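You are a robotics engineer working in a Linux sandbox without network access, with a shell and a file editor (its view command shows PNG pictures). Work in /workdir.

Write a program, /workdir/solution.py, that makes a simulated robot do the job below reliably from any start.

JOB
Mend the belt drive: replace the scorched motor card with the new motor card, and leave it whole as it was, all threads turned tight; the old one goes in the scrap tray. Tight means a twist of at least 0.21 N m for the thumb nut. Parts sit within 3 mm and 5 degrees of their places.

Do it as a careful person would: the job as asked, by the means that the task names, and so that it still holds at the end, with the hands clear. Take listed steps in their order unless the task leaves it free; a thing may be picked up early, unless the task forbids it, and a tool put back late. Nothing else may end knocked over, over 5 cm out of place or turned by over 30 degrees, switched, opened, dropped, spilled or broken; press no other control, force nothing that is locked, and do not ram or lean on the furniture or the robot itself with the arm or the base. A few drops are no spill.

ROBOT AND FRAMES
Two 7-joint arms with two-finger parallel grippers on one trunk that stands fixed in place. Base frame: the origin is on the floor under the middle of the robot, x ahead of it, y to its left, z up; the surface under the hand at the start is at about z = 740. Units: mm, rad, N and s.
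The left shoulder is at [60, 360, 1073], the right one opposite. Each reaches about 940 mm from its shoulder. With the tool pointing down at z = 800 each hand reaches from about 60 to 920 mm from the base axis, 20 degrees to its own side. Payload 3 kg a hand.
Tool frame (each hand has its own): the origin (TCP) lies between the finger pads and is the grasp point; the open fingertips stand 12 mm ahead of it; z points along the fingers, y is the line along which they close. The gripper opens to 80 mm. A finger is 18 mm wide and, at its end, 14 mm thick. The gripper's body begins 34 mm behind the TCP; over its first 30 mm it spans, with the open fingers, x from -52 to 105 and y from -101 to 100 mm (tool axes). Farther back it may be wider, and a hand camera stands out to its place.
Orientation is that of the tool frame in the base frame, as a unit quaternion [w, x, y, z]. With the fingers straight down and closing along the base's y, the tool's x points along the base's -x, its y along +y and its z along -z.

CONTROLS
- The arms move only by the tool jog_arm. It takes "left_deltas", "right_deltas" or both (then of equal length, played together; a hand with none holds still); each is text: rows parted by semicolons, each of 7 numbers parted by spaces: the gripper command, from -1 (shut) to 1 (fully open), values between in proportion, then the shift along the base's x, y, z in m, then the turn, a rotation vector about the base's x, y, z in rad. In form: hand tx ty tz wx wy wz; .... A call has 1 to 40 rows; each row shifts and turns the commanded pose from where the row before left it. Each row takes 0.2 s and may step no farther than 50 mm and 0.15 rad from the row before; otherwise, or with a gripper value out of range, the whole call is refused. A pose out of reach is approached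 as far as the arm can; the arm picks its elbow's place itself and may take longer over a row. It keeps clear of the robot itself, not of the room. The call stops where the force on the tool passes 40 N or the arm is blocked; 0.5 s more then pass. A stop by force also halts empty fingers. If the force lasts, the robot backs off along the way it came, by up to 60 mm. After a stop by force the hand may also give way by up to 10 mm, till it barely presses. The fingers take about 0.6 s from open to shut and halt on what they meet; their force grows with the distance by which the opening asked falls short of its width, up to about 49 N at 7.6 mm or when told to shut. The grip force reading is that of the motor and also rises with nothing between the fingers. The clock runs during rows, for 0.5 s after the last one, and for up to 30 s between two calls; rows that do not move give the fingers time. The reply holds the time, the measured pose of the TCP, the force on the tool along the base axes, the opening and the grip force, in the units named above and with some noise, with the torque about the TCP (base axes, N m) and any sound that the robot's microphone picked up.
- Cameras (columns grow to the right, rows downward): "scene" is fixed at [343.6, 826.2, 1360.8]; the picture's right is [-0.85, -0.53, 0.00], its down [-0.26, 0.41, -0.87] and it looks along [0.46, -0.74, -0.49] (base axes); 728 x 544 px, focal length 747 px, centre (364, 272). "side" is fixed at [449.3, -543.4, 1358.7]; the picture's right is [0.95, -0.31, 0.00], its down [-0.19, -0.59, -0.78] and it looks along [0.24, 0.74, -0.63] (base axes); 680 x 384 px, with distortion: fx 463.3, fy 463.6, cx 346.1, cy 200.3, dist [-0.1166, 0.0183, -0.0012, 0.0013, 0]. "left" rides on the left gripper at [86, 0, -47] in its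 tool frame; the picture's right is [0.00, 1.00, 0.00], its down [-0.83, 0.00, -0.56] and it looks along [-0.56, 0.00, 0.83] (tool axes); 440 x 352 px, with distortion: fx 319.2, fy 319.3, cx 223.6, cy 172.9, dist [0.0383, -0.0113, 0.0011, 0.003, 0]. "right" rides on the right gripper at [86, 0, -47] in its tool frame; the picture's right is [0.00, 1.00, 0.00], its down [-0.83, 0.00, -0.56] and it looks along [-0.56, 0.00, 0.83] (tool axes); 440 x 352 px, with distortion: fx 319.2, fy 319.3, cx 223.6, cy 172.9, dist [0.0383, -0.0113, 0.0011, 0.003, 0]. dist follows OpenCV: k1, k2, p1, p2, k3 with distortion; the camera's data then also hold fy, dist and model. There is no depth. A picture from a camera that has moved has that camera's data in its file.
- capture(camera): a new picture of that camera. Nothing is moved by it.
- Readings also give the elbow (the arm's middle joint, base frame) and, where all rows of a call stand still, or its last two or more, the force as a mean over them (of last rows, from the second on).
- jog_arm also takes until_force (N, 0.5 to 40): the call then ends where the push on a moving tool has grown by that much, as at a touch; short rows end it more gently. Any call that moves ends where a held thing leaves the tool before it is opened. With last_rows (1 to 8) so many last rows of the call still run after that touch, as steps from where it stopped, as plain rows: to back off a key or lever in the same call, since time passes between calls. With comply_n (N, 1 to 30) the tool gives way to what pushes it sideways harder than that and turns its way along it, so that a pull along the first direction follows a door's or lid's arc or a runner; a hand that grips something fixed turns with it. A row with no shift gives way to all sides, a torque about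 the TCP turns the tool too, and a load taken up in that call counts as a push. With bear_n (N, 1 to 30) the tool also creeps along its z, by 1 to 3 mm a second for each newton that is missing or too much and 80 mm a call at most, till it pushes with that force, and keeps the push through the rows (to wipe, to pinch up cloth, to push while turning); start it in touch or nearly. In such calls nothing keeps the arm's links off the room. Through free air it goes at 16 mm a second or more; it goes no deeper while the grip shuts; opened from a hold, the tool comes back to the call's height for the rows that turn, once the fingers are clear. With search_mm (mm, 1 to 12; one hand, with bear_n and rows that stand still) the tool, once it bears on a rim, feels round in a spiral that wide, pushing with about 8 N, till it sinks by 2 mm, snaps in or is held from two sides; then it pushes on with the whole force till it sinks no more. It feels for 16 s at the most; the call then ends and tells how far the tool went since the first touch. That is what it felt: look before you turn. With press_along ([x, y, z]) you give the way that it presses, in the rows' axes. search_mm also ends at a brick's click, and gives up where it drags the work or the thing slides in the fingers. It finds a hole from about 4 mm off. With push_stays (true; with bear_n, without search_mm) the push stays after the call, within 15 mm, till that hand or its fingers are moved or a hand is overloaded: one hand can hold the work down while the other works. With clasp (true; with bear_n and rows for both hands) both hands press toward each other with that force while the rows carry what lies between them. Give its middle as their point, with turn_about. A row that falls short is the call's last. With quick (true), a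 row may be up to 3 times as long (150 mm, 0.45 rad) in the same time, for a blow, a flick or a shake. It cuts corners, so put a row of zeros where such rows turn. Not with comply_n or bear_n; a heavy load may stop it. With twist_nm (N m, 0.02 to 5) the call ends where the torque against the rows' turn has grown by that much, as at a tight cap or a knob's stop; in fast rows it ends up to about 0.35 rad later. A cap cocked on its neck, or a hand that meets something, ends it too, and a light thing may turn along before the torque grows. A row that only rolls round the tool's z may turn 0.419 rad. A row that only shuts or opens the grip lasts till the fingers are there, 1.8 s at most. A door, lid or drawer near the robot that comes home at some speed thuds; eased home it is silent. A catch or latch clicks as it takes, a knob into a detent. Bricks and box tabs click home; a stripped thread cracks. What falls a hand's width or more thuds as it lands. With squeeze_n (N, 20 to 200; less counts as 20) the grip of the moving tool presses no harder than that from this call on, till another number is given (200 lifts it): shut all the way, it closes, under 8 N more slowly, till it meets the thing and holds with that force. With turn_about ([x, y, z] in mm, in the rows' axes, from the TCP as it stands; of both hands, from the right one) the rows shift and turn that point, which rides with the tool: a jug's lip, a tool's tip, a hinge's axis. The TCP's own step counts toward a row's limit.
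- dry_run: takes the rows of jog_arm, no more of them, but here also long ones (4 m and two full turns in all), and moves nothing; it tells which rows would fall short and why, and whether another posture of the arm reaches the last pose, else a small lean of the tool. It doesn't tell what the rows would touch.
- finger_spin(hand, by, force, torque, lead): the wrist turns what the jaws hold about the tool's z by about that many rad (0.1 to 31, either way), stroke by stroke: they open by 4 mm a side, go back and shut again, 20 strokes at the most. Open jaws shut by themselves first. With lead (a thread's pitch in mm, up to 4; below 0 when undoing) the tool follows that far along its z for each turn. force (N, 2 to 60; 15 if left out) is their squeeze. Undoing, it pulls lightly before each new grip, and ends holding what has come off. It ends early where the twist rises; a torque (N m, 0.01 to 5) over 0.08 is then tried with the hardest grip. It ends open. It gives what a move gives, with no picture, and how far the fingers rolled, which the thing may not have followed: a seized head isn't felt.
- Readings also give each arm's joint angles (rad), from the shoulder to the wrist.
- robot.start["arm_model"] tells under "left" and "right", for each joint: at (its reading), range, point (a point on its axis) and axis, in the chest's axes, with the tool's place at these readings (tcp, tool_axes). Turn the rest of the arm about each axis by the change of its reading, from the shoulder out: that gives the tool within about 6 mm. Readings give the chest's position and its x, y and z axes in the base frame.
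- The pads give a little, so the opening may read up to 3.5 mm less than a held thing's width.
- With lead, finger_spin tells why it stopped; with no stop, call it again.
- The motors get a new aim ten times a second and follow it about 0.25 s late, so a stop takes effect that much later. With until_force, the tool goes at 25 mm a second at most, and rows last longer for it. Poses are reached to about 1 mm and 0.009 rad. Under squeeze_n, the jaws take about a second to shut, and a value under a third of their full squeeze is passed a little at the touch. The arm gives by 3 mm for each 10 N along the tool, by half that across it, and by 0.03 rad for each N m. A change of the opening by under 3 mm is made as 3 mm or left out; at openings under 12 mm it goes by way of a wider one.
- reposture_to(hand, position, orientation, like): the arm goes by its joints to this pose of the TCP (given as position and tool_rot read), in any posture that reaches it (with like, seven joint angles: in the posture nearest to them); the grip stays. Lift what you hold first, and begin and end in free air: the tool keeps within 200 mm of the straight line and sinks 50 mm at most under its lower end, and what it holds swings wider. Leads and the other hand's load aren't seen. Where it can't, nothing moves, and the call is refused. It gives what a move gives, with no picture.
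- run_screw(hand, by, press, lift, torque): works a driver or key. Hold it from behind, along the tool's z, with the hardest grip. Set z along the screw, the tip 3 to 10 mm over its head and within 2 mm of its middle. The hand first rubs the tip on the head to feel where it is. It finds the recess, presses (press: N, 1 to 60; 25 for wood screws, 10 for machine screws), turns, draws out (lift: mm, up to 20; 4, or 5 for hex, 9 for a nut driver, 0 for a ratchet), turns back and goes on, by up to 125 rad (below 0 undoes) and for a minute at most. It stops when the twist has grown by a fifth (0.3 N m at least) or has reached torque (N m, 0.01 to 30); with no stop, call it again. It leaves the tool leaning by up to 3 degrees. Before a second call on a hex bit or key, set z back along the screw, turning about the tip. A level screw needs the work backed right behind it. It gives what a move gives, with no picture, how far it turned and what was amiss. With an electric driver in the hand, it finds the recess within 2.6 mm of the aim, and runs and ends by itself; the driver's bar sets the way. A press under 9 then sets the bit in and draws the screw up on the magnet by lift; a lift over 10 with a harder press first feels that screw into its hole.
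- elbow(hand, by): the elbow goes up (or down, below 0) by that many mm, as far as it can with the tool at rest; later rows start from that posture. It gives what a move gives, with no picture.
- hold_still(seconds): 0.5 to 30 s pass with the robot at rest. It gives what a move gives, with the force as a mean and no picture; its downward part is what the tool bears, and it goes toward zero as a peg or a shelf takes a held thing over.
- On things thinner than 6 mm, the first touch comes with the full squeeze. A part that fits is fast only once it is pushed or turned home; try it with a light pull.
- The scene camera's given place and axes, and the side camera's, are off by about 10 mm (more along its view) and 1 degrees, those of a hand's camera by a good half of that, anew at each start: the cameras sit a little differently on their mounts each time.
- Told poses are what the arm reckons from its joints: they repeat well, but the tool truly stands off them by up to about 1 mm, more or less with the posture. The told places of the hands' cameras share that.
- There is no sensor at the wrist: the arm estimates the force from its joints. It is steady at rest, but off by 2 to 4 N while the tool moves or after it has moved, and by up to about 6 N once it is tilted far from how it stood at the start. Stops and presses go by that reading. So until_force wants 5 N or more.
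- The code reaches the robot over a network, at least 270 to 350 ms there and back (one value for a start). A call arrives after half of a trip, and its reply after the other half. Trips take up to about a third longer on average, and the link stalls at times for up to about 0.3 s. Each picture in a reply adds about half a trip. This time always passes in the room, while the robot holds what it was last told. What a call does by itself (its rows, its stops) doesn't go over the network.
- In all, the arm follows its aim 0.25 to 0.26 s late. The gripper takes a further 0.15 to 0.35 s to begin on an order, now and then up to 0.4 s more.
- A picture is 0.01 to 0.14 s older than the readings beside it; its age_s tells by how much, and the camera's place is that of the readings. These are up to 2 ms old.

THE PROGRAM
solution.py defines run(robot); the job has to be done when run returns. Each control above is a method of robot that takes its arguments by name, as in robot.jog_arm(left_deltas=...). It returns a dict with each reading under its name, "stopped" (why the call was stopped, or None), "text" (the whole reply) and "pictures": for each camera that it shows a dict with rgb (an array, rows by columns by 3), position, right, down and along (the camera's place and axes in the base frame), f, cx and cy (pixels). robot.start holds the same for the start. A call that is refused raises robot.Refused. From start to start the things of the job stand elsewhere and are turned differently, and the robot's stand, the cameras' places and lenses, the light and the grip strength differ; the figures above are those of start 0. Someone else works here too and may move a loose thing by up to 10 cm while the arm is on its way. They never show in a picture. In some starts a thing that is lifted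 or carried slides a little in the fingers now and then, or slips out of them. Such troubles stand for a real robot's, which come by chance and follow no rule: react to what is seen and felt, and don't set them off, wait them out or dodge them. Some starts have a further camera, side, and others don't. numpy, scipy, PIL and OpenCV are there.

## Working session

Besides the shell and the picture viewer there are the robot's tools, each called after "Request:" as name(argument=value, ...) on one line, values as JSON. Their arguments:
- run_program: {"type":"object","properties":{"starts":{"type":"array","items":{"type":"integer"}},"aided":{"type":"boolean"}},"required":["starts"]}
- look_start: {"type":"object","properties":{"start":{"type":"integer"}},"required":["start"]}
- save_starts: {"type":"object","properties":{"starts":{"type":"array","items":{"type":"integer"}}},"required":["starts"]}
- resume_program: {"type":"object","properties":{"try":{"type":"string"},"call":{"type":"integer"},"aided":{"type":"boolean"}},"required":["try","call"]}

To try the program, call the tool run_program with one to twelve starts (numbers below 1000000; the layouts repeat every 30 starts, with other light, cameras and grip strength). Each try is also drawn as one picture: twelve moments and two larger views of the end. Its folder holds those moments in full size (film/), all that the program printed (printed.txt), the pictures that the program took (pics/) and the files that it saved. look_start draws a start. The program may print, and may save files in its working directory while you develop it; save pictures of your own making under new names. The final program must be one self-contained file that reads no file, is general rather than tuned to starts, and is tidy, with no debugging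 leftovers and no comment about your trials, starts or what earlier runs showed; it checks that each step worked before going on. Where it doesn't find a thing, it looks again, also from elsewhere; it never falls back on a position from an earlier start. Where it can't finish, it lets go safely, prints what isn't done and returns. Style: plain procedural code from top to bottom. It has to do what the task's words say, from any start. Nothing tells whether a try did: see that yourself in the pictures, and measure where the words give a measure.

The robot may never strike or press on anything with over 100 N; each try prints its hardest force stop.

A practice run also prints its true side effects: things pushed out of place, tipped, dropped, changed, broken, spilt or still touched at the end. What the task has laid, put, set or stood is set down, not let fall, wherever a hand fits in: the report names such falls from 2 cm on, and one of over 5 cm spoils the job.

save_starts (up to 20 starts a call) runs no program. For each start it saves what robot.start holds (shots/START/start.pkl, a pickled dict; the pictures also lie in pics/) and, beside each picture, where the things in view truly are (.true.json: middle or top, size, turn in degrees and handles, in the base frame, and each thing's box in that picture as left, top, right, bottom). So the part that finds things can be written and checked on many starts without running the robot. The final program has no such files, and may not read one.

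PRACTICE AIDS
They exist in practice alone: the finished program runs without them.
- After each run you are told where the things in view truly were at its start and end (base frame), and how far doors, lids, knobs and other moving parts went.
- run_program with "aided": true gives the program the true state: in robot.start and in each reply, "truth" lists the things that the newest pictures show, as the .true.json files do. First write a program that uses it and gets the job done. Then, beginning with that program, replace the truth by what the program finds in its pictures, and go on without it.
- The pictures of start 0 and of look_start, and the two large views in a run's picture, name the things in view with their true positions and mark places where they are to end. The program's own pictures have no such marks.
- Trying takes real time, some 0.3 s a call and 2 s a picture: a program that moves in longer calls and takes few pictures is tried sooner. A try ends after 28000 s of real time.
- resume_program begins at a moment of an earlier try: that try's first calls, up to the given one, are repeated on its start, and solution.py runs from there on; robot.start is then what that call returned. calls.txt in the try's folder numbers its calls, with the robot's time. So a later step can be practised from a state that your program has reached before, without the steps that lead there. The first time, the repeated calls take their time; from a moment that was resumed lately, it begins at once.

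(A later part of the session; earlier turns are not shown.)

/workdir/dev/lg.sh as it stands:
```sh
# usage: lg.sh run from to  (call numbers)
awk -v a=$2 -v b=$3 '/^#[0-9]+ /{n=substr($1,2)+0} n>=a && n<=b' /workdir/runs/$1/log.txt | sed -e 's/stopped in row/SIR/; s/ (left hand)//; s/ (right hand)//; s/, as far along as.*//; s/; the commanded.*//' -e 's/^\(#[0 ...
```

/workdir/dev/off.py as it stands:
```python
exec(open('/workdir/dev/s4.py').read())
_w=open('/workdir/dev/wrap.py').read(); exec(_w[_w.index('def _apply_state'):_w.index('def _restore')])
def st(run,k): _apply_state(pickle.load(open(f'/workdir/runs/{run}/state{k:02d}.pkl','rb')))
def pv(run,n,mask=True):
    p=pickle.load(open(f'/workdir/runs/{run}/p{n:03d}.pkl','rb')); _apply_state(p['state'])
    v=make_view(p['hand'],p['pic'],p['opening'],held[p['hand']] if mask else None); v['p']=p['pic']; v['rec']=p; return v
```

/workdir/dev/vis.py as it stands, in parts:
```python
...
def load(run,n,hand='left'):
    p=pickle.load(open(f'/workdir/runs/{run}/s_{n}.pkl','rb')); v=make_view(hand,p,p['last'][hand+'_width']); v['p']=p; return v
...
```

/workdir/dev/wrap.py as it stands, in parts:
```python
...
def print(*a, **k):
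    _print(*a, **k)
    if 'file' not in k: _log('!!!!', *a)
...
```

```bash
cd /workdir && cat dev/slides.py; for s in 32 41; do echo == $s; cat runs/017_start$s/printed.txt; grep '====' runs/017_start$s/log.txt | tr '\n' ';' | sed 's/==== STEP//g'; echo; done; python dev/slides.py 017 | grep -A40 -E 'start(32|41)' | cut -c1-150 | head -70
```

```text
exec(open('/workdir/dev/off.py').read())
import os
TN={'drive': 'chassis','scorched card': 'scorched', 'new card': 'motor card', 'air filter': 'filter', 'fan plate': 'plate', 'card comb': 'comb', 'thumb nut': 'nut', 'cover': 'cover'}
MID={'drive':70.5,'scorched card':36.3,'new card':36.3,'air filter':7,'fan plate':10.5,'card comb':9.6,'thumb nut':8.5,'cover':54}
for run in sorted(glob.glob('/workdir/runs/'+sys.argv[1]+'_start*')):
    print(os.path.basename(run)); last=None
    for f in sorted(glob.glob(run+'/p*.pkl')):
        p=pickle.load(open(f,'rb')); hold=p['state']['held'][p['hand']]
        if not hold or not p['truth']: continue
        t=THINGS[hold['thing']]; P=p['pic']; told=np.eye(4); told[:3]=np.c_[P['right'],P['down'],P['along'],P['position']]; tool=told@inv(MOUNT)
        c=apply(tool@inv(hold['grip']),[0,0,MID[t['name']]])
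        cand=[x for x in p['truth'] if TN[t['name']] in x['name'] and 'centre' in x]
        if not cand: continue
        x=min(cand,key=lambda x:np.linalg.norm(np.array(x['centre'])-c)); d=tool[:3,:3].T@(np.array(x['centre'])-c)
        if t is last and len(sys.argv)<3 and np.linalg.norm(d-dl)<1.5: continue
        last,dl=t,d
        print('  ',f[-8:-4],p['hand'][0],'%-14s'%t['name'],'true slide (tool)',d.round(1),'tilt',x['tilt'],'believed',hold['slide'][:3].round(1),'w',p['opening'])
== 32
Trying again: the air filter slid in the fingers.
Trying again: the fingers caught on the nut.
Trying again: the fingers lost the nut.
Trying again: the fingers lost the nut.
Trying again: the fingers lost the nut.
Giving up: the fingers lost the nut. Not done: refit the thumb nut; refit the thumb nut; put the card holder back; put the drive back.
sim 1251 real 2661 calls 509 pics 91
 0 survey  t=0 call=0; 1 set_up  t=34 call=17; 2 fetch_holder  t=89 call=39; 3 allot_parking  t=112 call=51; 4 park thumb nut t=112 call=51; 5 park thumb nut t=206 call=79; 6 park cover t=302 call=108; 7 park air filter t=335 call=124; 8 park fan plate t=396 call=157; 9 park card comb t=436 call=173; 10 park card comb t=469 call=189; 11 scrap_old_card  t=502 call=205; 12 fit_new_card  t=553 call=224; 13 refit card comb t=657 call=266; 14 refit card comb t=700 call=288; 15 refit fan plate t=734 call=307; 16 refit air filter t=782 call=329; 17 refit cover t=824 call=349; 18 refit_nut thumb nut t=878 call=373;
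== 41
Trying again: the thumb nut slipped out of the fingers.
Trying again: the left arm was stopped on its way.
Trying again: the left arm was stopped on its way.
Trying again: the left arm was stopped on its way.
Giving up: the left arm was stopped on its way. Not done: take off the thumb nut; take off the cover; take off the air filter; take off the fan plate; take off the card comb; take off the card comb; put the scorched card in the tray; fit the new card; refit the card comb; refit the card comb; refit the fan plate; refit the air filter; refit the cover; refit the thumb nut; refit the thumb nut; put the card holder back; put the drive back.
sim 310 real 718 calls 113 pics 17
 0 survey  t=0 call=0; 1 set_up  t=32 call=17; 2 fetch_holder  t=90 call=39; 3 allot_parking  t=113 call=51; 4 park thumb nut t=113 call=51; 5 park thumb nut t=209 call=80;
017_start32
   p016 l thumb nut      true slide (tool) [0.7 0.7 0.9] tilt 1 believed [0. 0. 0.] w 26.7
   p018 l thumb nut      true slide (tool) [-0.4 -0.1  0.2] tilt 1 believed [0. 0. 0.] w 26.7
   p020 l cover          true slide (tool) [ 0.4 -0.5  1.2] tilt 0 believed [-0.5  0.   0.5] w 13.9
   p023 r air filter     true slide (tool) [ 0.4  0.4 10.8] tilt 2 believed [-0.   0.   0.1] w 56.9
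   p026 r air filter     true slide (tool) [0.6 0.4 0.3] tilt 0 believed [-0.2  0.  -0.3] w 57.6
   p029 l fan plate      true slide (tool) [-0.  -0.7  0.1] tilt 0 believed [-0.8  0.  -0.2] w 49.8
   p030 l fan plate      true slide (tool) [-0.4  0.1  4.8] tilt 1 believed [-0.3  0.4 -1. ] w 49.7
   p032 l card comb      true slide (tool) [-1.3  0.2  0.9] tilt 3 believed [-0.1  0.   0.1] w 13.0
   p035 l card comb      true slide (tool) [-0.6  0.   0.3] tilt 0 believed [-0.3  0.   0.2] w 13.0
   p038 r scorched card  true slide (tool) [1.4 0.6 0.9] tilt 0 believed [-0.4  0.   1. ] w 9.4
   p039 r scorched card  true slide (tool) [ 0.2 -0.5  1.2] tilt 1 believed [-0.  -0.   1.7] w 9.4
   p044 l new card       true slide (tool) [-0.5 -0.2 -0.9] tilt 0 believed [-0.4  0.  -0.7] w 9.5
   p047 l new card       true slide (tool) [0.5 0.3 0.1] tilt 0 believed [-0.3 -0.  -0.2] w 9.5
   p051 l card comb      true slide (tool) [ 0.1 -0.8  0.3] tilt 2 believed [-0.4  0.  -0.8] w 13.3
   p056 l card comb      true slide (tool) [-0.8 -0.4  0.5] tilt 0 believed [-0.8  0.   0.4] w 13.0
   p061 l fan plate      true slide (tool) [ 1.2 -0.1  0.1] tilt 0 believed [0.1 0.  0.6] w 49.7
   p066 r air filter     true slide (tool) [ 0.2  0.5 -0. ] tilt 0 believed [ 0.5  0.  -0. ] w 57.6
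   p071 l cover          true slide (tool) [-0.9  0.   0. ] tilt 0 believed [-0.9  0.   0.4] w 13.9
   p076 l thumb nut      true slide (tool) [-0.2  0.5 -0. ] tilt 0 believed [-0.1  0.  -0.2] w 26.7
017_start34
   p015 l thumb nut      true slide (tool) [-0.3  0.8  1.6] tilt 1 believed [0. 0. 0.] w 26.7
   p017 l thumb nut      true slide (tool) [1.1 0.3 0.1] tilt 1 believed [0. 0. 0.] w 26.8
   p019 l cover          true slide (tool) [ 1.1 -0.2  0.5] tilt 0 believed [-0.2  0.   0.1] w 13.9
   p022 l air filter     true slide (tool) [ 2.6 -0.6  0.4] tilt 0 believed [0.8 0.  0.2] w 57.8
   p025 l fan plate      true slide (tool) [ 2.7 -0.6 -0.4] tilt 0 believed [ 0.8  0.  -0. ] w 49.8
   p028 l card comb      true slide (tool) [ 0.3 -1.  -0.1] tilt 0 believed [-0.3  0.   0.2] w 13.3
   p031 l card comb      true slide (tool) [-0.7 -1.4  0.7] tilt 0 believed [-0.5  0.   1.8] w 13.0
   p034 r scorched card  true slide (tool) [0.2 1.  1.7] tilt 0 believed [-0.5  0.   0.8] w 9.4
   p041 l new card       true slide (tool) [ 1.9 -0.7  0.6] tilt 0 believed [0.4 0.  0.2] w 9.4
   p046 l card comb      true slide (tool) [-0.4  0.   0.1] tilt 0 believed [0.4 0.  0.4] w 13.3
   p047 l card comb      true slide (tool) [-0.2 -1.4  0.4] tilt 1 believed [-0.   0.   0.9] w 13.3
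017_start35
   p015 l thumb nut      true slide (tool) [ 0.3  0.2 -0.1] tilt 1 believed [0. 0. 0.] w 26.6
   p017 l thumb nut      true slide (tool) [ 1.5  0.5 -0.7] tilt 2 believed [0. 0. 0.] w 26.6
   p019 r cover          true slide (tool) [ 0.5 -1.1  0.8] tilt 0 believed [-0.2  0.   0.8] w 13.8
   p022 l air filter     true slide (tool) [ 0.7 -0.2 -0.2] tilt 0 believed [-0.1  0.  -0.5] w 57.6
   p025 l fan plate      true slide (tool) [ 1.2 -0.2  0.6] tilt 0 believed [0.4 0.  0.4] w 49.6
   p028 l card comb      true slide (tool) [ 0.  -0.7 -1.2] tilt 0 believed [ 0.4  0.  -0.3] w 13.1
   p029 l card comb      true slide (tool) [ 1.3 -0.2 -0.5] tilt 1 believed [-0.5 -0.3  0.5] w 13.1
   p031 l card comb      true slide (tool) [ 0.  -0.5 -0.7] tilt 0 believed [ 0.3  0.  -0.5] w 13.1
--
017_start41
   p016 l thumb nut      true slide (tool) [ 0.1 -0.2 -0.3] tilt 1 believed [0. 0. 0.] w 26.8
017_start52
   p017 l thumb nut      true slide (tool) [ 0.7 -1.1 -0. ] tilt 0 believed [0. 0. 0.] w 26.6
   p019 l thumb nut      true slide (tool) [ 0.1 -0.2 -0.9] tilt 1 believed [0. 0. 0.] w 26.6
   p021 l cover          true slide (tool) [-0.9 -0.7 -0.7] tilt 1 believed [0.4 0.  0. ] w 13.9
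   p024 l air filter     true slide (tool) [-0.5  0.7 -0. ] tilt 0 believed [ 0.3  0.  -0.3] w 57.6
   p027 l fan plate      true slide (tool) [0.  0.5 0.4] tilt 0 believed [0.1 0.  0.2] w 49.7
   p030 l card comb      true slide (tool) [ 0.4  0.6 -0.5] tilt 0 believed [-0.1  0.  -0.1] w 13.0
   p033 r card comb      true slide (tool) [ 1.3 -0.9  1. ] tilt 1 believed [-0.4  0.   0.5] w 13.0
   p034 r card comb      true slide (tool) [0.9 0.7 1.1] tilt 1 believed [-0.2  0.7  0.7] w 13.0
   p036 l scorched card  true slide (tool) [-0.   0.4  0.5] tilt 0 believed [1.2 0.  0.6] w 9.4
   p042 l new card       true slide (tool) [-0.7 -0.6  1. ] tilt 0 believed [-0.2  0.   0.5] w 9.4
   p054 r card comb      true slide (tool) [0.6 0.2 0. ] tilt 0 believed [-0.6  0.  -0.1] w 13.0
   p059 l card comb      true slide (tool) [0.7 0.6 0.3] tilt 0 believed [-0.   0.   0.7] w 13.0
   p066 l fan plate      true slide (tool) [-1.3  0.  -0.1] tilt 0 believed [-0.4  0.  -0.2] w 49.7
   p071 l air filter     true slide (tool) [ 0.2  0.3 -1.3] tilt 0 believed [ 0.1  0.  -0.7] w 57.6
   p076 l cover          true slide (tool) [-1.2  0.3 -0.9] tilt 0 believed [ 0.2  0.  -1.3] w 13.9
   p081 l thumb nut      true slide (tool) [ 0.1 -0.6  0.3] tilt 0 believed [0.3 0.  0.1] w 26.9
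   p084 l thumb nut      true slide (tool) [-0.6  0.7 -0.7] tilt 1 believed [-1.6  0.1  0.5] w 26.8
   p088 l thumb nut      true slide (tool) [ 0.9 -0.2  0.2] tilt 0 believed [0.6 0.  0. ] w 26.9
   p092 l thumb nut      true slide (tool) [-0.4  0.8 -0.3] tilt 0 believed [-1.8  0.1  0.7] w 26.8
017_start59
   p019 l thumb nut      true slide (tool) [-0.  -0.1  0.8] tilt 1 believed [0. 0. 0.] w 26.9
   p021 l thumb nut      true slide (tool) [0.9 0.6 0.2] tilt 1 believed [0. 0. 0.] w 26.5
   p023 l cover          true slide (tool) [-1.2 -0.1 -0.4] tilt 0 believed [-0.4  0.  -0.2] w 14.0
   p026 r air filter     true slide (tool) [-0.4 -0.9 -0.5] tilt 0 believed [0.2 0.  0.3] w 57.7
   p029 l fan plate      true slide (tool) [ 0.2 -0.2  0.4] tilt 0 believed [0.9 0.  0.8] w 49.9
```

```bash
cd /workdir && for r in 013 014 016; do python dev/slides.py $r | awk '/^0/{s=$1} /true slide/{ if (s ~ /start(41|32)/) print s, $0}' | cut -c1-130; done; for r in 013_start41 014_start41 016_start41 013_start32; do echo == $r; head -5 runs/$r/printed.txt | cut -c1-150; done; sh dev/lg.sh 017_start41 100 113 200
```

```text
014_start41    p016 l thumb nut      true slide (tool) [-0.3  0.6  0.2] tilt 2 believed [0. 0. 0.] w 26.8
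016_start41    p016 l thumb nut      true slide (tool) [0.9 0.4 0.8] tilt 1 believed [0. 0. 0.] w 26.8
016_start41    p018 l thumb nut      true slide (tool) [-0.7 -0.2 -0.1] tilt 1 believed [0. 0. 0.] w 26.8
016_start41    p020 l cover          true slide (tool) [-0.5 -0.1 -0.5] tilt 0 believed [-0.8  0.  -0.1] w 14.0
016_start41    p022 r air filter     true slide (tool) [-0.7  0.6  0.4] tilt 1 believed [-0.   0.   0.3] w 57.5
016_start41    p024 l fan plate      true slide (tool) [ 0.9 -0.2 -0.5] tilt 0 believed [ 0.3  0.  -0.3] w 49.8
016_start41    p028 l card comb      true slide (tool) [-0.3  0.3  4. ] tilt 1 believed [-1.8  0.   3.8] w 13.0
016_start41    p030 r card comb      true slide (tool) [-1.6 -0.   4.1] tilt 0 believed [-1.5  0.   3.9] w 13.0
016_start41    p032 r scorched card  true slide (tool) [-2.5 -0.3 16.9] tilt 1 believed [-0.2  0.   1.2] w 8.5
== 013_start41
done 53.00673294067383
== 014_start41
sim 209 real 359 calls 83 pics 16
Traceback (most recent call last):
== 016_start41
Trying again: the fingers did not get round the card comb.
Trying again: the fingers did not get round the card comb.
Trying again: the scorched card slipped out of the fingers.
Trying again: the scorched card cannot be made out.
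Trying again: the scorched card cannot be made out.
== 013_start32
done 55.993852615356445
#100 l stroke [678.2, -37.5, 889.3] y82 l2 e -0.5 -0.2 -0.2|0.0 0.5 0.2 F -0 0 -2 Tz -0.05 w 26.8 44.7 j104 
#101 l wind_back [678.5, -37.1, 889.6] y-217 l2 e 0.3 0.4 0.3|0.2 -0.2 -0.3 F 0 -0 -1 Tz -0.04 w 41.8 0.0 j-173 
#102 l stroke [678.5, -37.7, 890.5] y82 l2 e 0.0 -0.6 0.1|0.2 -0.1 0.1 F -1 0 -2 Tz -0.18 w 26.8 44.5 j103 
#103 l feel [678.7, -37.4, 902.3] y81 l2 e 0.2 0.3 -0.2|-0.1 0.1 -0.2 F -1 2 -3 Tz -0.16 w 26.8 45.2 j103 
#104 l go [692.7, 17.1, 929.7] y73 l2 e -119.3 -450.9 -0.3|1.8 -1.1 72.7 F 0 -1 -1 Tz -0.02 w 0.0 35.3 j91 ['SIR 4: the held thing left the tool
!!!! Trying again: the thumb nut slipped out of the fingers.
#105 l go [694.7, 17.7, 882.5] y73 l0 e 2.0 0.1 38.5|0.1 0.4 0.0 F -1 -0 -1 Tz -0.11 w 79.8 0.0 j89 ['SIR 4: the force on the tool passed its limit at 56 N (the readings are from after the stop)
!!!! Trying again: the left arm was stopped on its way.
#106 l feel<draw_back [695.7, 17.7, 928.8] y73 l0 e 1.0 0.0 -1.2|-0.2 -0.7 -0.0 F -1 -1 -2 Tz -0.02 w 79.8 0.1 j90 
#107 l go [693.8, 16.8, 882.3] y73 l0 e 1.1 -0.8 38.3|0.1 -0.1 0.0 F -1 -1 2 Tz -0.12 w 80.0 0.5 j89 ['SIR 3: the force on the tool passed its limit at 40 N (the readings are from after the stop)
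!!!! Trying again: the left arm was stopped on its way.
#108 l feel<draw_back [693.3, 17.1, 929.7] y73 l0 e -0.5 0.3 -0.3|-0.1 -0.2 -0.0 F -0 0 -1 Tz -0.08 w 79.8 0.0 j90 
#109 l go [694.8, 17.4, 882.2] y73 l0 e 2.1 -0.2 38.2|0.0 0.2 0.0 F -3 -1 3 Tz -0.04 w 80.0 0.6 j90 ['SIR 3: the force on the tool passed its limit at 40 N (the readings are from after the stop)
!!!! Trying again: the left arm was stopped on its way.
#110 l feel<draw_back [694.4, 16.8, 928.8] y73 l0 e -0.4 -0.6 -1.2|0.1 -0.1 -0.0 F -1 -0 -1 Tz -0.07 w 79.8 0.0 j91 
#111 l go [693.4, 17.1, 882.5] y73 l0 e 0.7 -0.5 38.5|0.2 0.1 0.0 F -1 -1 2 Tz -0.04 w 79.8 0.5 j90 ['SIR 3: the force on the tool passed its limit at 40 N (the readings are from after the stop)
!!!! Giving up: the left arm was stopped on its way. Not done: take off the thumb nut; take off the cover; take off the air filter; take off the fan plate; take off the card comb; take off the card co
#112 l go<travel [399.5, 520.2, 1098.8] y-0 l0 e -0.5 0.2 -1.2|0.1 0.0 -0.2 F -1 0 -0 Tz -0.12 w 79.8 0.1 j3 
#113 r go<travel [400.0, -519.9, 1100.2] y0 l0 e 0.0 0.1 0.2|0.2 0.2 0.2 F -1 -1 -2 Tz 0.09 w 80.0 0.1 j-17 Traceback (most recent call last):
  File "/workdir/dev/slides.py", line 8, in <module>
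    p=pickle.load(open(f,'rb')); hold=p['state']['held'][p['hand']]
                                      ~^^^^^^^^^
KeyError: 'state'
```

```bash
cd /workdir && sh dev/lg.sh 017_start32 124 172 180
```

```text
#124 l go [631.5, 251.9, 880.3] y-89 l0 e -0.5 0.7 -0.7|-0.0 0.2 0.1 F -3 -0 -2 Tz -0.03 w 39.9 0.0 j-76 
==== STEP 7 park air filter t=335 call=124
#125 l go [399.8, 519.4, 1100.1] y0 l0 e -0.2 -0.6 0.1|0.3 -0.2 0.5 F -0 -0 -4 Tz -0.09 w 39.9 0.1 j-22 
#126 r go [622.7, 39.6, 951.6] y89 l0 e -1.1 0.3 -0.4|-0.1 0.1 0.2 F -0 -1 2 Tz -0.04 w 80.0 0.1 j-51 
#127 PIC 22 right inspect<reach_for<pick
   recognise drive True (623.2 39.6 740.0|-90.6 0.0 0.0) edge 0.91 like 0.97 share 0.81
     TRUE drive chassis [623.0, 39.0, 810.0] -90.0 0 [740.0, 881.0]
#128 r go [624.5, 38.9, 923.0] y89 l0 e 1.1 -0.7 1.0|-0.0 -0.2 -0.3 F -0 -1 2 Tz -0.11 w 75.9 0.0 j-50 
#129 r go [623.4, 39.4, 883.5] y90 l0 e -0.0 -0.2 -0.5|-0.1 -0.1 0.2 F 0 -0 2 Tz -0.01 w 75.9 0.0 j-50 
#130 r feel [623.1, 39.6, 862.0] y90 l0 e -0.3 0.2 0.0|0.0 0.0 -0.0 F -1 -0 3 Tz 0.06 w 75.9 0.1 j-50 
#131 r set_jaws [623.2, 39.6, 862.1] y90 l0 e 0.1 0.0 0.1|0.1 0.1 -0.0 F -0 -0 3 Tz 0.05 w 57.6 24.7 j-50 
   took air filter (623.4 39.6 849.0|-90.8 0.0 0.0) [-0.01  0.    0.1   0.    0.    0.  ]
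#132 r feel [622.8, 39.7, 872.2] y90 l0 e -0.4 0.1 0.1|-0.1 -0.1 0.0 F 1 0 1 Tz -0.29 w 57.6 24.3 j-50 
#133 r go [622.8, 39.8, 929.5] y90 l0 e 0.0 0.1 -0.5|0.0 0.0 0.0 F 0 -0 0 Tz -0.06 w 56.9 22.7 j-50 
#134 PIC 23 right measure_grasp<pick<park
   grasp air filter [-0.12  0.03 10.77  1.01  0.1   0.17] ['0.39', '0.54', '0.15', '0.81'] (623.0 39.9 905.7|-90.7 -0.2 1.1)
     TRUE air filter [623.0, 40.0, 913.0] -91.0 2 [905.0, 922.0]
#135 r go [623.6, 39.5, 929.6] y90 l1 e -0.0 0.0 -0.4|-0.0 0.2 0.1 F 0 1 0 Tz -0.02 w 56.9 22.9 j-51 
#136 PIC 24 right measure_grasp<lower<put
   grasp air filter [-0.09  0.03 10.77  1.07  0.1   0.16] ['0.83', '0.84', '0.40', '0.27'] (623.3 39.6 905.8|-90.6 -0.0 -0.1)
     TRUE air filter [624.0, 39.0, 913.0] -90.0 1 [906.0, 921.0]
#137 r go [624.0, 40.1, 883.7] y90 l1 e 0.3 0.6 0.9|0.1 0.1 0.1 F -0 0 1 Tz -0.07 w 56.9 22.5 j-52 
#138 r go [623.5, 39.2, 883.0] y89 l1 e -0.2 -0.3 0.2|-0.0 0.1 -0.4 F -1 -0 2 Tz -0.12 w 56.9 22.3 j-51 
#139 r feel [623.7, 39.3, 873.1] y89 l1 e 0.2 0.1 2.3|0.0 0.0 -0.0 F -0 1 3 Tz 0.01 w 56.9 22.8 j-51 ['SIR 8: FORCE
#140 r set_jaws [623.7, 39.4, 873.2] y89 l1 e 0.0 0.1 0.1|0.0 0.0 0.0 F -0 1 3 Tz 0.01 w 76.0 0.1 j-51 
#141 r go [623.5, 39.0, 913.2] y89 l1 e -0.2 -0.4 0.0|0.0 0.0 -0.0 F -1 -1 1 Tz -0.27 w 76.0 0.0 j-51 
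!!!! Trying again: the air filter slid in the fingers.
#142 r feel<draw_back [623.3, 38.7, 929.9] y89 l1 e -0.2 -0.3 -0.1|0.0 0.0 -0.0 F -1 -1 1 Tz -0.3 w 76.0 0.1 j-51 
#143 r go [623.4, 40.1, 952.3] y90 l0 e 0.2 0.5 0.3|0.2 -0.0 0.2 F 1 -1 -0 Tz -0.26 w 80.0 0.0 j-51 
#144 PIC 25 right inspect<reach_for<pick
   recognise drive True (623.7 39.8 740.0|-91.0 0.0 0.0) edge 0.84 like 0.97 share 0.80
     TRUE drive chassis [623.0, 39.0, 810.0] -90.0 0 [740.0, 881.0]
#145 r go [624.2, 40.1, 922.1] y89 l0 e 0.5 0.3 0.1|0.1 0.1 0.0 F 0 1 2 Tz -0.17 w 76.0 0.1 j-50 
#146 r go [623.4, 39.4, 883.7] y89 l0 e -0.3 -0.4 -0.3|-0.2 -0.4 0.0 F 2 -1 3 Tz -0.04 w 76.0 0.0 j-50 
#147 r feel [623.3, 39.6, 861.9] y89 l0 e -0.1 0.2 -0.1|0.0 0.0 0.0 F 2 -0 1 Tz 0.02 w 76.0 0.2 j-50 
#148 r set_jaws [623.4, 39.6, 861.7] y89 l0 e 0.1 0.0 -0.2|0.0 0.0 0.0 F 1 -0 1 Tz 0.02 w 57.6 25.1 j-50 
   took air filter (623.7 39.8 849.0|-91.6 0.0 0.0) [-0.22  0.   -0.3   0.    0.    0.  ]
#149 r feel [623.5, 39.5, 871.4] y89 l0 e 0.1 -0.1 -0.3|0.0 0.0 0.0 F -1 1 0 Tz -0.08 w 57.6 25.7 j-50 
#150 r go [623.3, 38.8, 930.3] y89 l0 e -0.2 -0.7 0.3|0.1 0.1 -0.2 F 1 1 0 Tz -0.14 w 57.6 25.9 j-50 
#151 PIC 26 right measure_grasp<pick<park
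   grasp air filter [-0.02  0.08 -0.3  -0.41 -1.58  0.61] ['0.91', '0.25', '0.40', '0.13'] (623.2 39.1 917.6|-91.7 1.4 -0.1)
     TRUE air filter [623.0, 39.0, 924.0] -91.0 0 [917.0, 931.0]
#152 r go [595.7, -311.2, 930.2] y180 l2 e -0.3 0.7 0.2|-0.4 -0.0 -0.3 F 0 2 1 Tz 0.05 w 57.6 25.7 j-172 
#153 PIC 27 right measure_grasp<lower<put
   grasp air filter [ 0.08  0.08 -0.33 -0.33 -1.5   0.65] ['0.94', '0.23', '0.57', '0.19'] (595.8 -311.4 917.5|-0.3 -0.1 -0.3)
     TRUE air filter [596.0, -312.0, 924.0] 1.0 1 [916.0, 932.0]
#154 r go [596.5, -312.1, 767.8] y181 l2 e 0.6 -0.2 0.1|0.1 -0.1 0.2 F -0 1 2 Tz 0.04 w 57.6 25.6 j-168 
#155 r feel [596.7, -311.9, 753.5] y181 l2 e 0.2 0.2 2.8|0.1 0.1 0.0 F 0 -0 3 Tz 0.05 w 57.6 25.6 j-168 ['SIR 12: FORCE
#156 r set_jaws [596.7, -312.0, 753.5] y181 l2 e 0.0 -0.1 0.0|0.0 0.0 0.0 F 1 -0 3 Tz 0.06 w 75.7 0.1 j-168 
#157 r go [596.0, -312.3, 793.1] y181 l2 e -0.7 -0.3 -0.4|-0.1 -0.0 -0.1 F -1 -0 -2 Tz -0.17 w 75.7 0.1 j-169 
==== STEP 8 park fan plate t=396 call=157
#158 r go [400.0, -519.9, 1100.7] y0 l0 e 0.0 0.1 0.7|-0.0 -0.2 0.1 F -0 -0 0 Tz -0.06 w 75.7 0.0 j-31 
#159 l go [623.4, 39.8, 938.7] y-91 l0 e -0.3 0.0 -0.3|0.2 -0.0 -0.2 F -3 1 -1 Tz 0.13 w 80.0 0.1 j-55 
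#160 PIC 28 left inspect<reach_for<pick
   recognise drive True (624.7 38.9 740.0|-91.5 0.0 0.0) edge 0.83 like 0.97 share 0.81
     TRUE drive chassis [623.0, 39.0, 810.0] -90.0 0 [740.0, 881.0]
#161 l go [625.2, 38.0, 908.9] y-91 l0 e 0.4 -0.8 -0.1|0.1 0.1 0.0 F -4 -0 -3 Tz -0.02 w 69.9 0.0 j-55 
#162 l go [624.7, 39.5, 871.4] y-91 l0 e -0.1 0.7 0.4|0.1 0.1 0.0 F -4 -1 -2 Tz -0.14 w 69.9 0.0 j-54 
#163 l feel [624.9, 39.9, 849.0] y-91 l0 e 0.2 0.4 0.0|-0.0 -0.0 -0.0 F -2 -0 -2 Tz -0.05 w 69.9 0.0 j-54 
#164 l set_jaws [624.1, 39.7, 848.8] y-91 l0 e -0.8 -0.2 -0.2|-0.2 0.1 0.3 F -5 1 -2 Tz 0.04 w 49.8 41.2 j-54 
   took fan plate (624.8 38.8 832.0|-91.1 0.0 0.0) [-0.83  0.   -0.2   0.    0.    0.  ]
#165 l feel [624.7, 39.6, 903.1] y-91 l0 e 0.6 -0.1 0.3|-0.2 0.0 -0.2 F -1 0 -4 Tz -0.1 w 49.8 40.8 j-55 
#166 l go [624.6, 39.4, 929.6] y-91 l0 e -0.1 -0.2 -0.4|0.0 -0.0 -0.0 F -2 -0 -4 Tz -0.12 w 49.8 41.1 j-55 
#167 PIC 29 left measure_grasp<pick<park
   grasp fan plate [-0.33  0.37 -0.99 -0.35  0.13 -0.02] ['0.93', '0.93', '0.93', '0.15'] (625.0 39.0 913.6|-91.3 -0.2 0.2)
     TRUE fan plate [624.0, 39.0, 923.0] -90.0 0 [913.0, 934.0]
#168 l go [619.7, 469.0, 930.5] y-90 l0 e 0.1 0.7 0.5|0.2 -0.3 -0.1 F -3 -1 -3 Tz -0.05 w 49.7 39.7 j-99 
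#169 PIC 30 left measure_grasp<lower<put
   grasp fan plate [-0.45  0.4   4.18 -0.14  0.36  0.64] ['0.19', '0.99', '0.99', '0.99'] (620.1 468.7 909.3|-90.8 0.4 0.1)
     TRUE fan plate [620.0, 468.0, 919.0] -90.0 1 [907.0, 930.0]
#170 l go [619.1, 468.3, 775.6] y-89 l1 e -0.5 -0.2 -0.6|-0.2 -0.1 0.2 F -2 1 -5 Tz 0.09 w 49.7 40.1 j-97 
#171 l feel [619.4, 468.4, 762.1] y-89 l1 e 0.3 0.1 2.9|-0.0 0.0 0.0 F -3 -1 -3 Tz 0.04 w 49.7 40.0 j-97 ['SIR 12: FORCE
#172 l set_jaws [619.4, 468.3, 762.2] y-89 l1 e 0.0 -0.1 0.1|0.0 0.0 0.0 F -3 -1 -2 Tz 0.07 w 69.5 0.0 j-97 
```

```bash
cd /workdir && grep -n -E 'PIC (27|28|29|30|31|32|33) ' runs/016_start41/log.txt; sh dev/lg.sh 016_start41 140 200 170 | grep -v -E 'recognise|TRUE drive'
```

```text
232:#174 PIC 27 left inspect<reach_for<pick
242:#181 PIC 28 left measure_grasp<lower<park
255:#191 PIC 29 right inspect<reach_for<pick
266:#199 PIC 30 right measure_grasp<lower<park
280:#209 PIC 31 right inspect<reach_for<pick
290:#216 PIC 32 right inspect<look_over<scrap_old_card
294:#217 PIC 33 right measure_grasp<scrap_old_card
#140 r go [644.7, -371.8, 762.8] y180 l2 e 0.3 0.0 -0.2|0.4 -0.4 0.4 F -1 -1 -1 Tz 0.1 w 57.5 22.6 j-172 
#141 r go [644.1, -371.9, 763.3] y180 l1 e -0.3 -0.1 0.3|0.0 0.3 -0.1 F -0 -1 -2 Tz 0.09 w 57.5 22.1 j-171 
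#142 r feel [644.2, -370.8, 753.5] y180 l1 e 0.1 1.1 2.5|-0.1 0.1 -0.0 F 0 -1 -1 Tz 0.1 w 57.5 22.3 j-171 ['SIR 4: FORCE
#143 r set_jaws [644.1, -370.8, 753.5] y180 l1 e -0.1 0.0 0.0|0.0 0.0 0.0 F 0 -1 -1 Tz 0.1 w 75.5 0.0 j-171 
#144 r go [643.4, -371.8, 793.5] y180 l2 e -0.7 -1.0 0.0|-0.0 -0.2 0.0 F -1 -0 -0 Tz 0.06 w 75.5 0.0 j-172 
==== STEP 8 park fan plate t=363 call=144
#145 r go [400.6, -519.8, 1099.9] y0 l0 e 0.6 0.2 -0.1|-0.1 0.1 0.1 F -1 -1 -2 Tz 0.03 w 75.5 0.1 j-30 
#146 l go [679.6, 42.6, 939.0] y-90 l0 e -0.5 0.2 0.0|0.2 -0.1 0.3 F -0 1 -2 Tz -0.16 w 80.0 0.0 j-59 
#147 PIC 23 left inspect<reach_for<pick
#148 l go [680.0, 41.9, 909.0] y-91 l0 e -0.0 0.1 0.0|-0.2 0.1 -0.1 F -0 -1 -2 Tz -0.06 w 70.0 0.1 j-60 
#149 l go [680.2, 41.8, 871.6] y-91 l0 e 0.2 0.0 0.6|0.2 -0.1 -0.1 F -1 -0 -0 Tz -0.07 w 70.0 0.1 j-59 
#150 l feel [680.1, 41.3, 848.6] y-91 l0 e -0.1 -0.5 -0.4|0.0 -0.0 -0.0 F -2 0 -1 Tz -0.09 w 70.0 0.1 j-59 
#151 l set_jaws [680.1, 41.4, 848.7] y-91 l0 e 0.0 0.1 0.1|0.0 0.0 0.0 F -2 -0 -1 Tz -0.09 w 49.8 44.0 j-59 
   took fan plate (680.0 41.8 832.0|-90.6 0.0 0.0) [ 0.29  0.   -0.3   0.    0.    0.  ]
#152 l feel [680.1, 41.2, 902.6] y-91 l0 e 0.0 -0.2 -0.1|0.0 -0.0 -0.0 F -1 -1 -3 Tz -0.08 w 49.8 45.0 j-59 
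#153 l go [667.8, 444.3, 930.1] y-90 l0 e -0.2 0.6 0.1|-0.1 -0.2 0.4 F -1 -2 -3 Tz -0.08 w 49.8 44.9 j-97 
#154 PIC 24 left measure_grasp<lower<park
   grasp fan plate [ 1.14 -0.1  -1.19  0.08 -0.48  0.07] ['0.97', '0.97'] (667.7 445.3 914.3|-89.7 -0.6 0.2)
     TRUE fan plate [668.0, 444.0, 924.0] -90.0 0 [913.0, 935.0]
#155 l go [668.2, 442.9, 765.7] y-90 l0 e 0.1 0.0 -0.1|-0.2 0.1 -0.4 F -0 -1 -4 Tz -0.03 w 49.8 45.1 j-97 
#156 l feel [668.9, 442.6, 757.2] y-90 l0 e 0.7 -0.3 3.4|-0.0 0.0 -0.0 F -1 1 -2 Tz -0.15 w 49.8 44.9 j-96 ['SIR 4: FORCE
#157 l set_jaws [669.1, 442.6, 757.1] y-90 l0 e 0.2 0.0 -0.1|0.0 0.0 0.0 F -2 1 -1 Tz -0.14 w 69.8 0.1 j-96 
#158 l go [668.8, 442.6, 796.7] y-90 l0 e -0.3 0.0 -0.4|-0.0 0.0 -0.0 F -2 -0 -2 Tz -0.12 w 69.8 0.1 j-96 
==== STEP 9 park card comb t=398 call=158
#159 l go [668.0, 442.8, 930.4] y-90 l1 e -0.8 0.2 0.4|0.2 0.2 0.0 F 1 -0 -1 Tz -0.07 w 69.8 0.1 j-97 
#160 l go [662.1, 83.3, 928.2] y-181 l22 e 0.6 -0.9 0.0|0.2 -0.1 -0.1 F -1 -1 -2 Tz -0.01 w 79.8 0.1 j-128 
#161 PIC 25 left inspect<reach_for<pick
#162 l go [660.9, 84.2, 881.9] y-180 l22 e -0.2 0.0 -0.1|-0.4 0.2 0.1 F -1 -2 -2 Tz 0.0 w 22.0 0.1 j-125 
#163 l go [661.5, 84.9, 843.9] y-181 l22 e 0.4 0.7 -0.1|0.1 -0.0 0.1 F -2 -0 -1 Tz -0.03 w 22.0 0.2 j-120 
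#164 l go [661.1, 83.6, 844.3] y-181 l22 e -0.0 -0.6 0.3|0.1 -0.0 0.1 F -0 0 -2 Tz -0.18 w 22.0 0.1 j-120 
#165 l feel [661.2, 84.1, 833.4] y-181 l22 e 0.1 0.5 11.4|0.0 0.1 0.0 F -1 -1 -1 Tz -0.01 w 22.0 0.0 j-119 ['SIR 5: FORCE
!!!! Trying again: the fingers did not get round the card comb.
#166 l feel<draw_back [660.8, 84.0, 928.8] y-181 l22 e -0.4 -0.1 0.6|-0.0 -0.1 0.0 F -2 -1 -2 Tz -0.01 w 22.0 0.0 j-128 
#167 l go [661.4, 83.7, 927.5] y-181 l22 e 0.0 -0.6 -0.7|0.1 -0.0 0.1 F -2 -1 -2 Tz 0.02 w 79.8 0.0 j-128 
#168 PIC 26 left inspect<reach_for<pick
#169 l go [661.2, 85.1, 882.4] y-181 l22 e 0.2 0.9 0.4|0.1 -0.0 -0.3 F -2 -1 -1 Tz 0.13 w 22.5 0.0 j-124 
#170 l go [660.9, 83.5, 843.7] y-181 l22 e -0.1 -0.7 -0.3|0.1 -0.0 -0.3 F -1 -0 -2 Tz 0.02 w 22.5 0.0 j-120 
#171 l feel [661.5, 83.4, 826.3] y-181 l22 e 0.6 -0.1 4.3|0.1 -0.0 0.0 F 0 -2 -2 Tz 0.06 w 22.0 0.0 j-118 ['SIR 6: FORCE
!!!! Trying again: the fingers did not get round the card comb.
#172 l feel<draw_back [660.7, 83.6, 928.0] y-181 l22 e -0.8 0.2 -0.2|-0.1 0.0 -0.0 F -0 -0 -2 Tz -0.05 w 22.5 0.0 j-128 
#173 l go [661.2, 85.0, 928.4] y-180 l22 e -0.1 0.7 0.2|-0.4 0.1 0.3 F -1 -1 -2 Tz -0.15 w 80.0 0.1 j-128 
#174 PIC 27 left inspect<reach_for<pick
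#175 l go [661.4, 84.1, 882.2] y-181 l22 e 0.1 0.0 0.2|0.2 -0.0 -0.2 F -1 0 -0 Tz -0.01 w 22.2 0.1 j-123 
#176 l go [661.4, 83.6, 843.7] y-181 l22 e 0.1 -0.5 -0.3|0.2 -0.0 -0.2 F -1 -1 -2 Tz 0.07 w 22.2 0.1 j-119 
#177 l feel [662.1, 83.1, 825.9] y-181 l22 e 0.7 -0.5 3.9|0.1 -0.0 0.0 F -0 -1 -2 Tz -0.03 w 21.8 0.1 j-117 ['SIR 6: FORCE
#178 l set_jaws [661.6, 83.5, 826.2] y-180 l22 e -0.5 0.4 0.3|0.0 0.1 0.5 F -0 -0 -2 Tz 0.09 w 13.0 45.0 j-117 
   took card comb (680.3 83.8 804.0|-90.6 0.0 0.0) [-1.84  0.    3.75  0.    0.    0.  ]
#179 l feel [661.5, 83.8, 840.8] y-180 l22 e -0.1 0.3 -0.4|0.0 -0.0 -0.0 F -1 1 -4 Tz -0.16 w 13.0 44.6 j-118 
#180 l go [649.2, -167.6, 928.0] y-180 l22 e -0.1 0.4 -0.2|-0.4 -0.3 -0.3 F -1 -1 -3 Tz -0.08 w 13.0 45.5 j-114 
#181 PIC 28 left measure_grasp<lower<park
   grasp card comb [-1.51 -0.08  4.46  0.01  1.17  0.23] ['1.00', '0.77'] (668.9 -167.8 905.8|-90.5 -0.3 1.4)
     TRUE card comb [669.0, -169.0, 916.0] -90.0 1 [906.0, 926.0]
#182 l go [648.7, -168.8, 773.7] y-180 l21 e -0.1 -0.7 1.0|0.2 -0.2 0.3 F -1 -1 -3 Tz -0.06 w 13.0 44.6 j-110 
#183 l go [649.1, -167.6, 772.7] y-180 l21 e 0.3 0.5 -0.0|-0.2 -0.0 -0.3 F -1 -2 -2 Tz 0.01 w 13.0 44.9 j-110 
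#184 l go [648.4, -168.4, 772.0] y-180 l20 e -0.4 -0.3 -0.7|0.1 0.4 0.1 F -2 -0 -2 Tz -0.15 w 13.0 44.6 j-110 
#185 l go [649.3, -168.0, 773.6] y-180 l21 e 0.5 0.1 0.9|-0.1 -0.0 0.1 F -2 -1 -2 Tz 0.01 w 13.0 45.2 j-110 
#186 l feel [649.2, -168.7, 762.7] y-180 l21 e -0.1 -0.7 2.0|0.0 -0.1 -0.1 F -1 -1 -1 Tz 0.03 w 13.0 44.8 j-110 ['SIR 4: FORCE
#187 l set_jaws [649.4, -168.5, 762.7] y-180 l21 e 0.2 0.2 0.0|-0.0 0.1 -0.0 F -1 -1 -1 Tz 0.05 w 22.0 0.1 j-110 
#188 l go [648.5, -168.4, 802.8] y-180 l21 e -0.9 0.1 0.1|0.0 -0.1 0.0 F -2 -1 -2 Tz -0.04 w 22.0 0.0 j-110 
==== STEP 10 park card comb t=459 call=188
#189 l go [400.5, 520.9, 1099.9] y0 l0 e 0.5 0.9 -0.1|-0.0 0.3 -0.0 F 0 -2 -2 Tz -0.03 w 22.0 0.1 j-23 
#190 r go [660.3, 0.1, 928.0] y179 l22 e -0.1 -0.1 -0.2|-0.2 -0.1 -0.1 F -1 -1 -0 Tz -0.01 w 79.5 0.0 j-116 
#191 PIC 29 right inspect<reach_for<pick
#192 r go [660.4, 0.6, 882.7] y180 l22 e -0.2 0.2 0.7|0.1 0.3 0.1 F -0 -2 -1 Tz 0.18 w 21.8 0.1 j-113 
#193 r go [660.3, 0.4, 843.8] y180 l22 e -0.3 0.0 -0.2|-0.0 -0.1 0.1 F -1 -0 -1 Tz 0.2 w 21.8 0.1 j-109 
#194 r feel [661.0, 1.7, 826.0] y180 l22 e 0.7 1.3 4.0|-0.0 -0.0 0.0 F -0 2 0 Tz 0.08 w 21.5 0.0 j-108 ['SIR 6: FORCE
#195 r set_jaws [660.5, 0.4, 826.1] y179 l22 e -0.5 -1.3 0.1|0.0 -0.0 -0.2 F -2 -0 -0 Tz 0.03 w 13.0 44.7 j-107 
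   took card comb (679.6 0.2 804.0|-90.7 0.0 0.0) [-1.53  0.    3.86  0.    0.    0.  ]
#196 r feel [660.7, 0.5, 840.8] y179 l22 e 0.2 0.1 -0.3|0.0 0.0 -0.0 F -2 -2 -1 Tz -0.11 w 13.0 44.9 j-109 
#197 r go [644.7, -260.5, 928.3] y-79 l21 e 0.7 10.5 0.1|-0.9 -5.1 10.0 F -1 -2 -3 Tz 0.19 w 13.0 45.2 j63 
#198 r go [644.2, -271.5, 928.8] y-90 l22 e 0.2 -0.5 0.6|0.1 0.2 0.4 F 0 -0 -0 Tz 0.18 w 13.0 44.9 j72 
#199 PIC 30 right measure_grasp<lower<park
   grasp card comb [-0.71  0.24  3.28  0.02 -1.76  0.05] ['0.73', '0.73'] (644.2 -252.5 906.9|0.3 0.2 -1.7)
     TRUE card comb [668.0, -169.0, 749.0] -90.0 0 [740.0, 759.0]
     TRUE card comb [644.0, -253.0, 916.0] 0.0 0 [906.0, 926.0]
#200 r go [643.7, -271.6, 771.4] y-90 l23 e -0.1 0.1 0.1|-0.3 -0.0 -0.5 F -1 -1 -1 Tz 0.16 w 13.0 44.8 j60 
```

```bash
cd /workdir && sh dev/lg.sh 016_start41 209 226 190 | grep -v -E 'TRUE drive'; python - <<'E'
import pickle,glob
for n in (32,33,34,35,36):
    try: p=pickle.load(open(f'runs/016_start41/p{n:03d}.pkl','rb'))
    except: break
    print(n,[(t['name'],t.get('centre'),t.get('yaw'),t.get('tilt'),t.get('foot_top_z')) for t in p['truth'] if 'scorch' in t['name'] or 'scrap' in t['name']])
E
python - <<'E'
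import pickle
p=pickle.load(open('/workdir/runs/017_start41/p016.pkl','rb')); print(p['truth'][0])
E
tail -5 runs/017_start41/calls.txt | cut -c1-200
```

```text
#209 PIC 31 right inspect<reach_for<pick
   recognise drive True (680.0 42.4 740.0|-90.6 0.0 0.0) edge 0.71 like 0.56 share 1.00
#210 r go [680.4, 41.8, 882.5] y89 l10 e 0.4 -0.1 0.5|0.0 -0.1 -0.1 F 1 -0 -0 Tz 0.13 w 20.0 0.1 j-44 
#211 r go [679.3, 42.3, 843.4] y89 l10 e -0.7 0.4 -0.6|0.0 -0.1 -0.1 F -2 -1 0 Tz 0.19 w 20.0 0.1 j-43 
#212 r feel [680.2, 41.6, 823.4] y89 l10 e 0.9 -0.7 1.4|0.1 0.1 -0.0 F -0 -1 1 Tz 0.16 w 20.0 0.0 j-43 
#213 r set_jaws [679.7, 41.8, 823.2] y89 l10 e -0.5 0.2 -0.2|0.0 0.0 0.0 F -0 -1 2 Tz 0.15 w 9.2 45.6 j-43 
   took scorched card (680.0 41.9 755.0|-90.4 0.0 0.0) [-0.23  0.    1.18  0.    0.    0.  ]
#214 r feel [679.2, 41.5, 904.0] y89 l10 e -0.5 -0.3 -1.2|0.0 0.0 0.0 F 0 -0 -1 Tz 0.0 w 8.5 45.0 j-44 ['heard: pop']
#215 r go [752.8, -279.3, 983.1] y7 l10 e 0.1 0.3 0.2|0.0 -0.1 0.2 F -2 -0 -1 Tz 0.08 w 8.5 45.2 j1 
#216 PIC 32 right inspect<look_over<scrap_old_card
   recognise scrap tray True (805.1 -273.0 740.0|-90.6 0.0 0.0) edge 0.80 like 0.94 share 0.88
     TRUE scrap [805.0, -273.0, 744.0] -91.0 None None
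     TRUE scrap tray [805.0, -273.0, 752.0] -91.0 0 [740.0, 765.0]
#217 PIC 33 right measure_grasp<scrap_old_card
   grasp scorched card [-2.    0.32  1.96  0.67 -0.35  0.11] ['0.70', '0.70'] (755.0 -279.5 913.8|-173.2 0.5 0.7)
     TRUE scorched motor card [753.0, -280.0, 935.0] -173.0 1 [899.0, 972.0]
#218 r go [784.4, -277.1, 978.8] y52 l11 e -24.7 -2.4 141.9|13.9 9.1 -34.2 F -0 -2 -0 Tz 0.11 w 0.0 34.4 j-35 ['SIR 8: the held thing left the tool
!!!! Trying again: the scorched card slipped out of the fingers.
#219 r go [803.4, -274.6, 929.4] y54 l10 e -0.5 -0.1 -0.2|0.1 0.2 0.1 F -2 -1 -2 Tz 0.3 w 80.0 0.0 j-41 
#220 PIC 34 right inspect<reach_for<pick
   recognise scorched card False (803.9 -274.5 740.0|-126.3 0.0 0.0) edge 0.39 like 0.43 share 1.00
     TRUE scorched motor card [804.0, -254.0, 747.0] -117.0 86 [740.0, 755.0]
#221 r go [740.9, -281.7, 1025.0] y6 l10 e -0.1 0.1 0.1|-0.0 -0.1 -0.1 F 0 0 -1 Tz -0.07 w 80.0 0.1 j1 
#222 PIC 35 right find<inspect<reach_for
   seek scorched card True (797.1 -252.6 740.0|-126.8 0.0 0.0)
#223 r go [797.6, -253.2, 929.8] y53 l10 e 0.5 -0.6 0.2|-0.2 0.1 -0.1 F -2 1 -0 Tz 0.11 w 80.0 0.2 j-38 
#224 PIC 36 right inspect<reach_for<pick
   recognise scorched card False (797.1 -252.6 740.0|-126.8 0.0 0.0) edge 0.33 like 0.37 share 1.00
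     TRUE scorched motor card [804.0, -254.0, 747.0] -117.0 86 [740.0, 755.0]
#225 r go [734.7, -261.5, 1023.8] y8 l10 e 0.2 0.2 -1.1|0.1 -0.2 0.1 F -0 -0 -2 Tz 0.29 w 80.0 0.2 j1 
#226 PIC 37 right find<inspect<reach_for
   seek scorched card True (796.3 -252.3 740.0|-127.2 0.0 0.0)
32 [('scorched motor card', [753.0, -280.0, 935.0], -173.0, 1, [899.0, 972.0]), ('scrap', None, -91.0, None, None), ('scrap tray', [805.0, -273.0, 752.0], -91.0, 0, [740.0, 765.0])]
33 [('scorched motor card', [753.0, -280.0, 935.0], -173.0, 1, [899.0, 972.0]), ('scrap', None, -91.0, None, None), ('scrap tray', [805.0, -273.0, 752.0], -91.0, 0, [740.0, 765.0])]
34 [('scorched motor card', [804.0, -254.0, 747.0], -117.0, 86, [740.0, 755.0]), ('scrap', None, -91.0, None, None), ('scrap tray', [805.0, -271.0, 752.0], -91.0, 0, [740.0, 765.0])]
35 [('scorched motor card', [804.0, -254.0, 747.0], -117.0, 86, [740.0, 755.0]), ('scrap', None, -91.0, None, None), ('scrap tray', [805.0, -271.0, 752.0], -91.0, 0, [740.0, 765.0])]
36 [('scorched motor card', [804.0, -254.0, 747.0], -117.0, 86, [740.0, 755.0]), ('scrap', None, -91.0, None, None), ('scrap tray', [805.0, -271.0, 752.0], -91.0, 0, [740.0, 765.0])]
{'name': 'drive chassis', 'centre': [679.0, 40.0, 810.0], 'size': [180.0, 122.0, 141.0], 'yaw': -91.0, 'tilt': 0, 'foot_top_z': [740.0, 881.0]}
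109 299.4 s jog_arm
110 302.5 s jog_arm
111 304.0 s jog_arm
112 308.6 s jog_arm
113 309.6 s jog_arm
```

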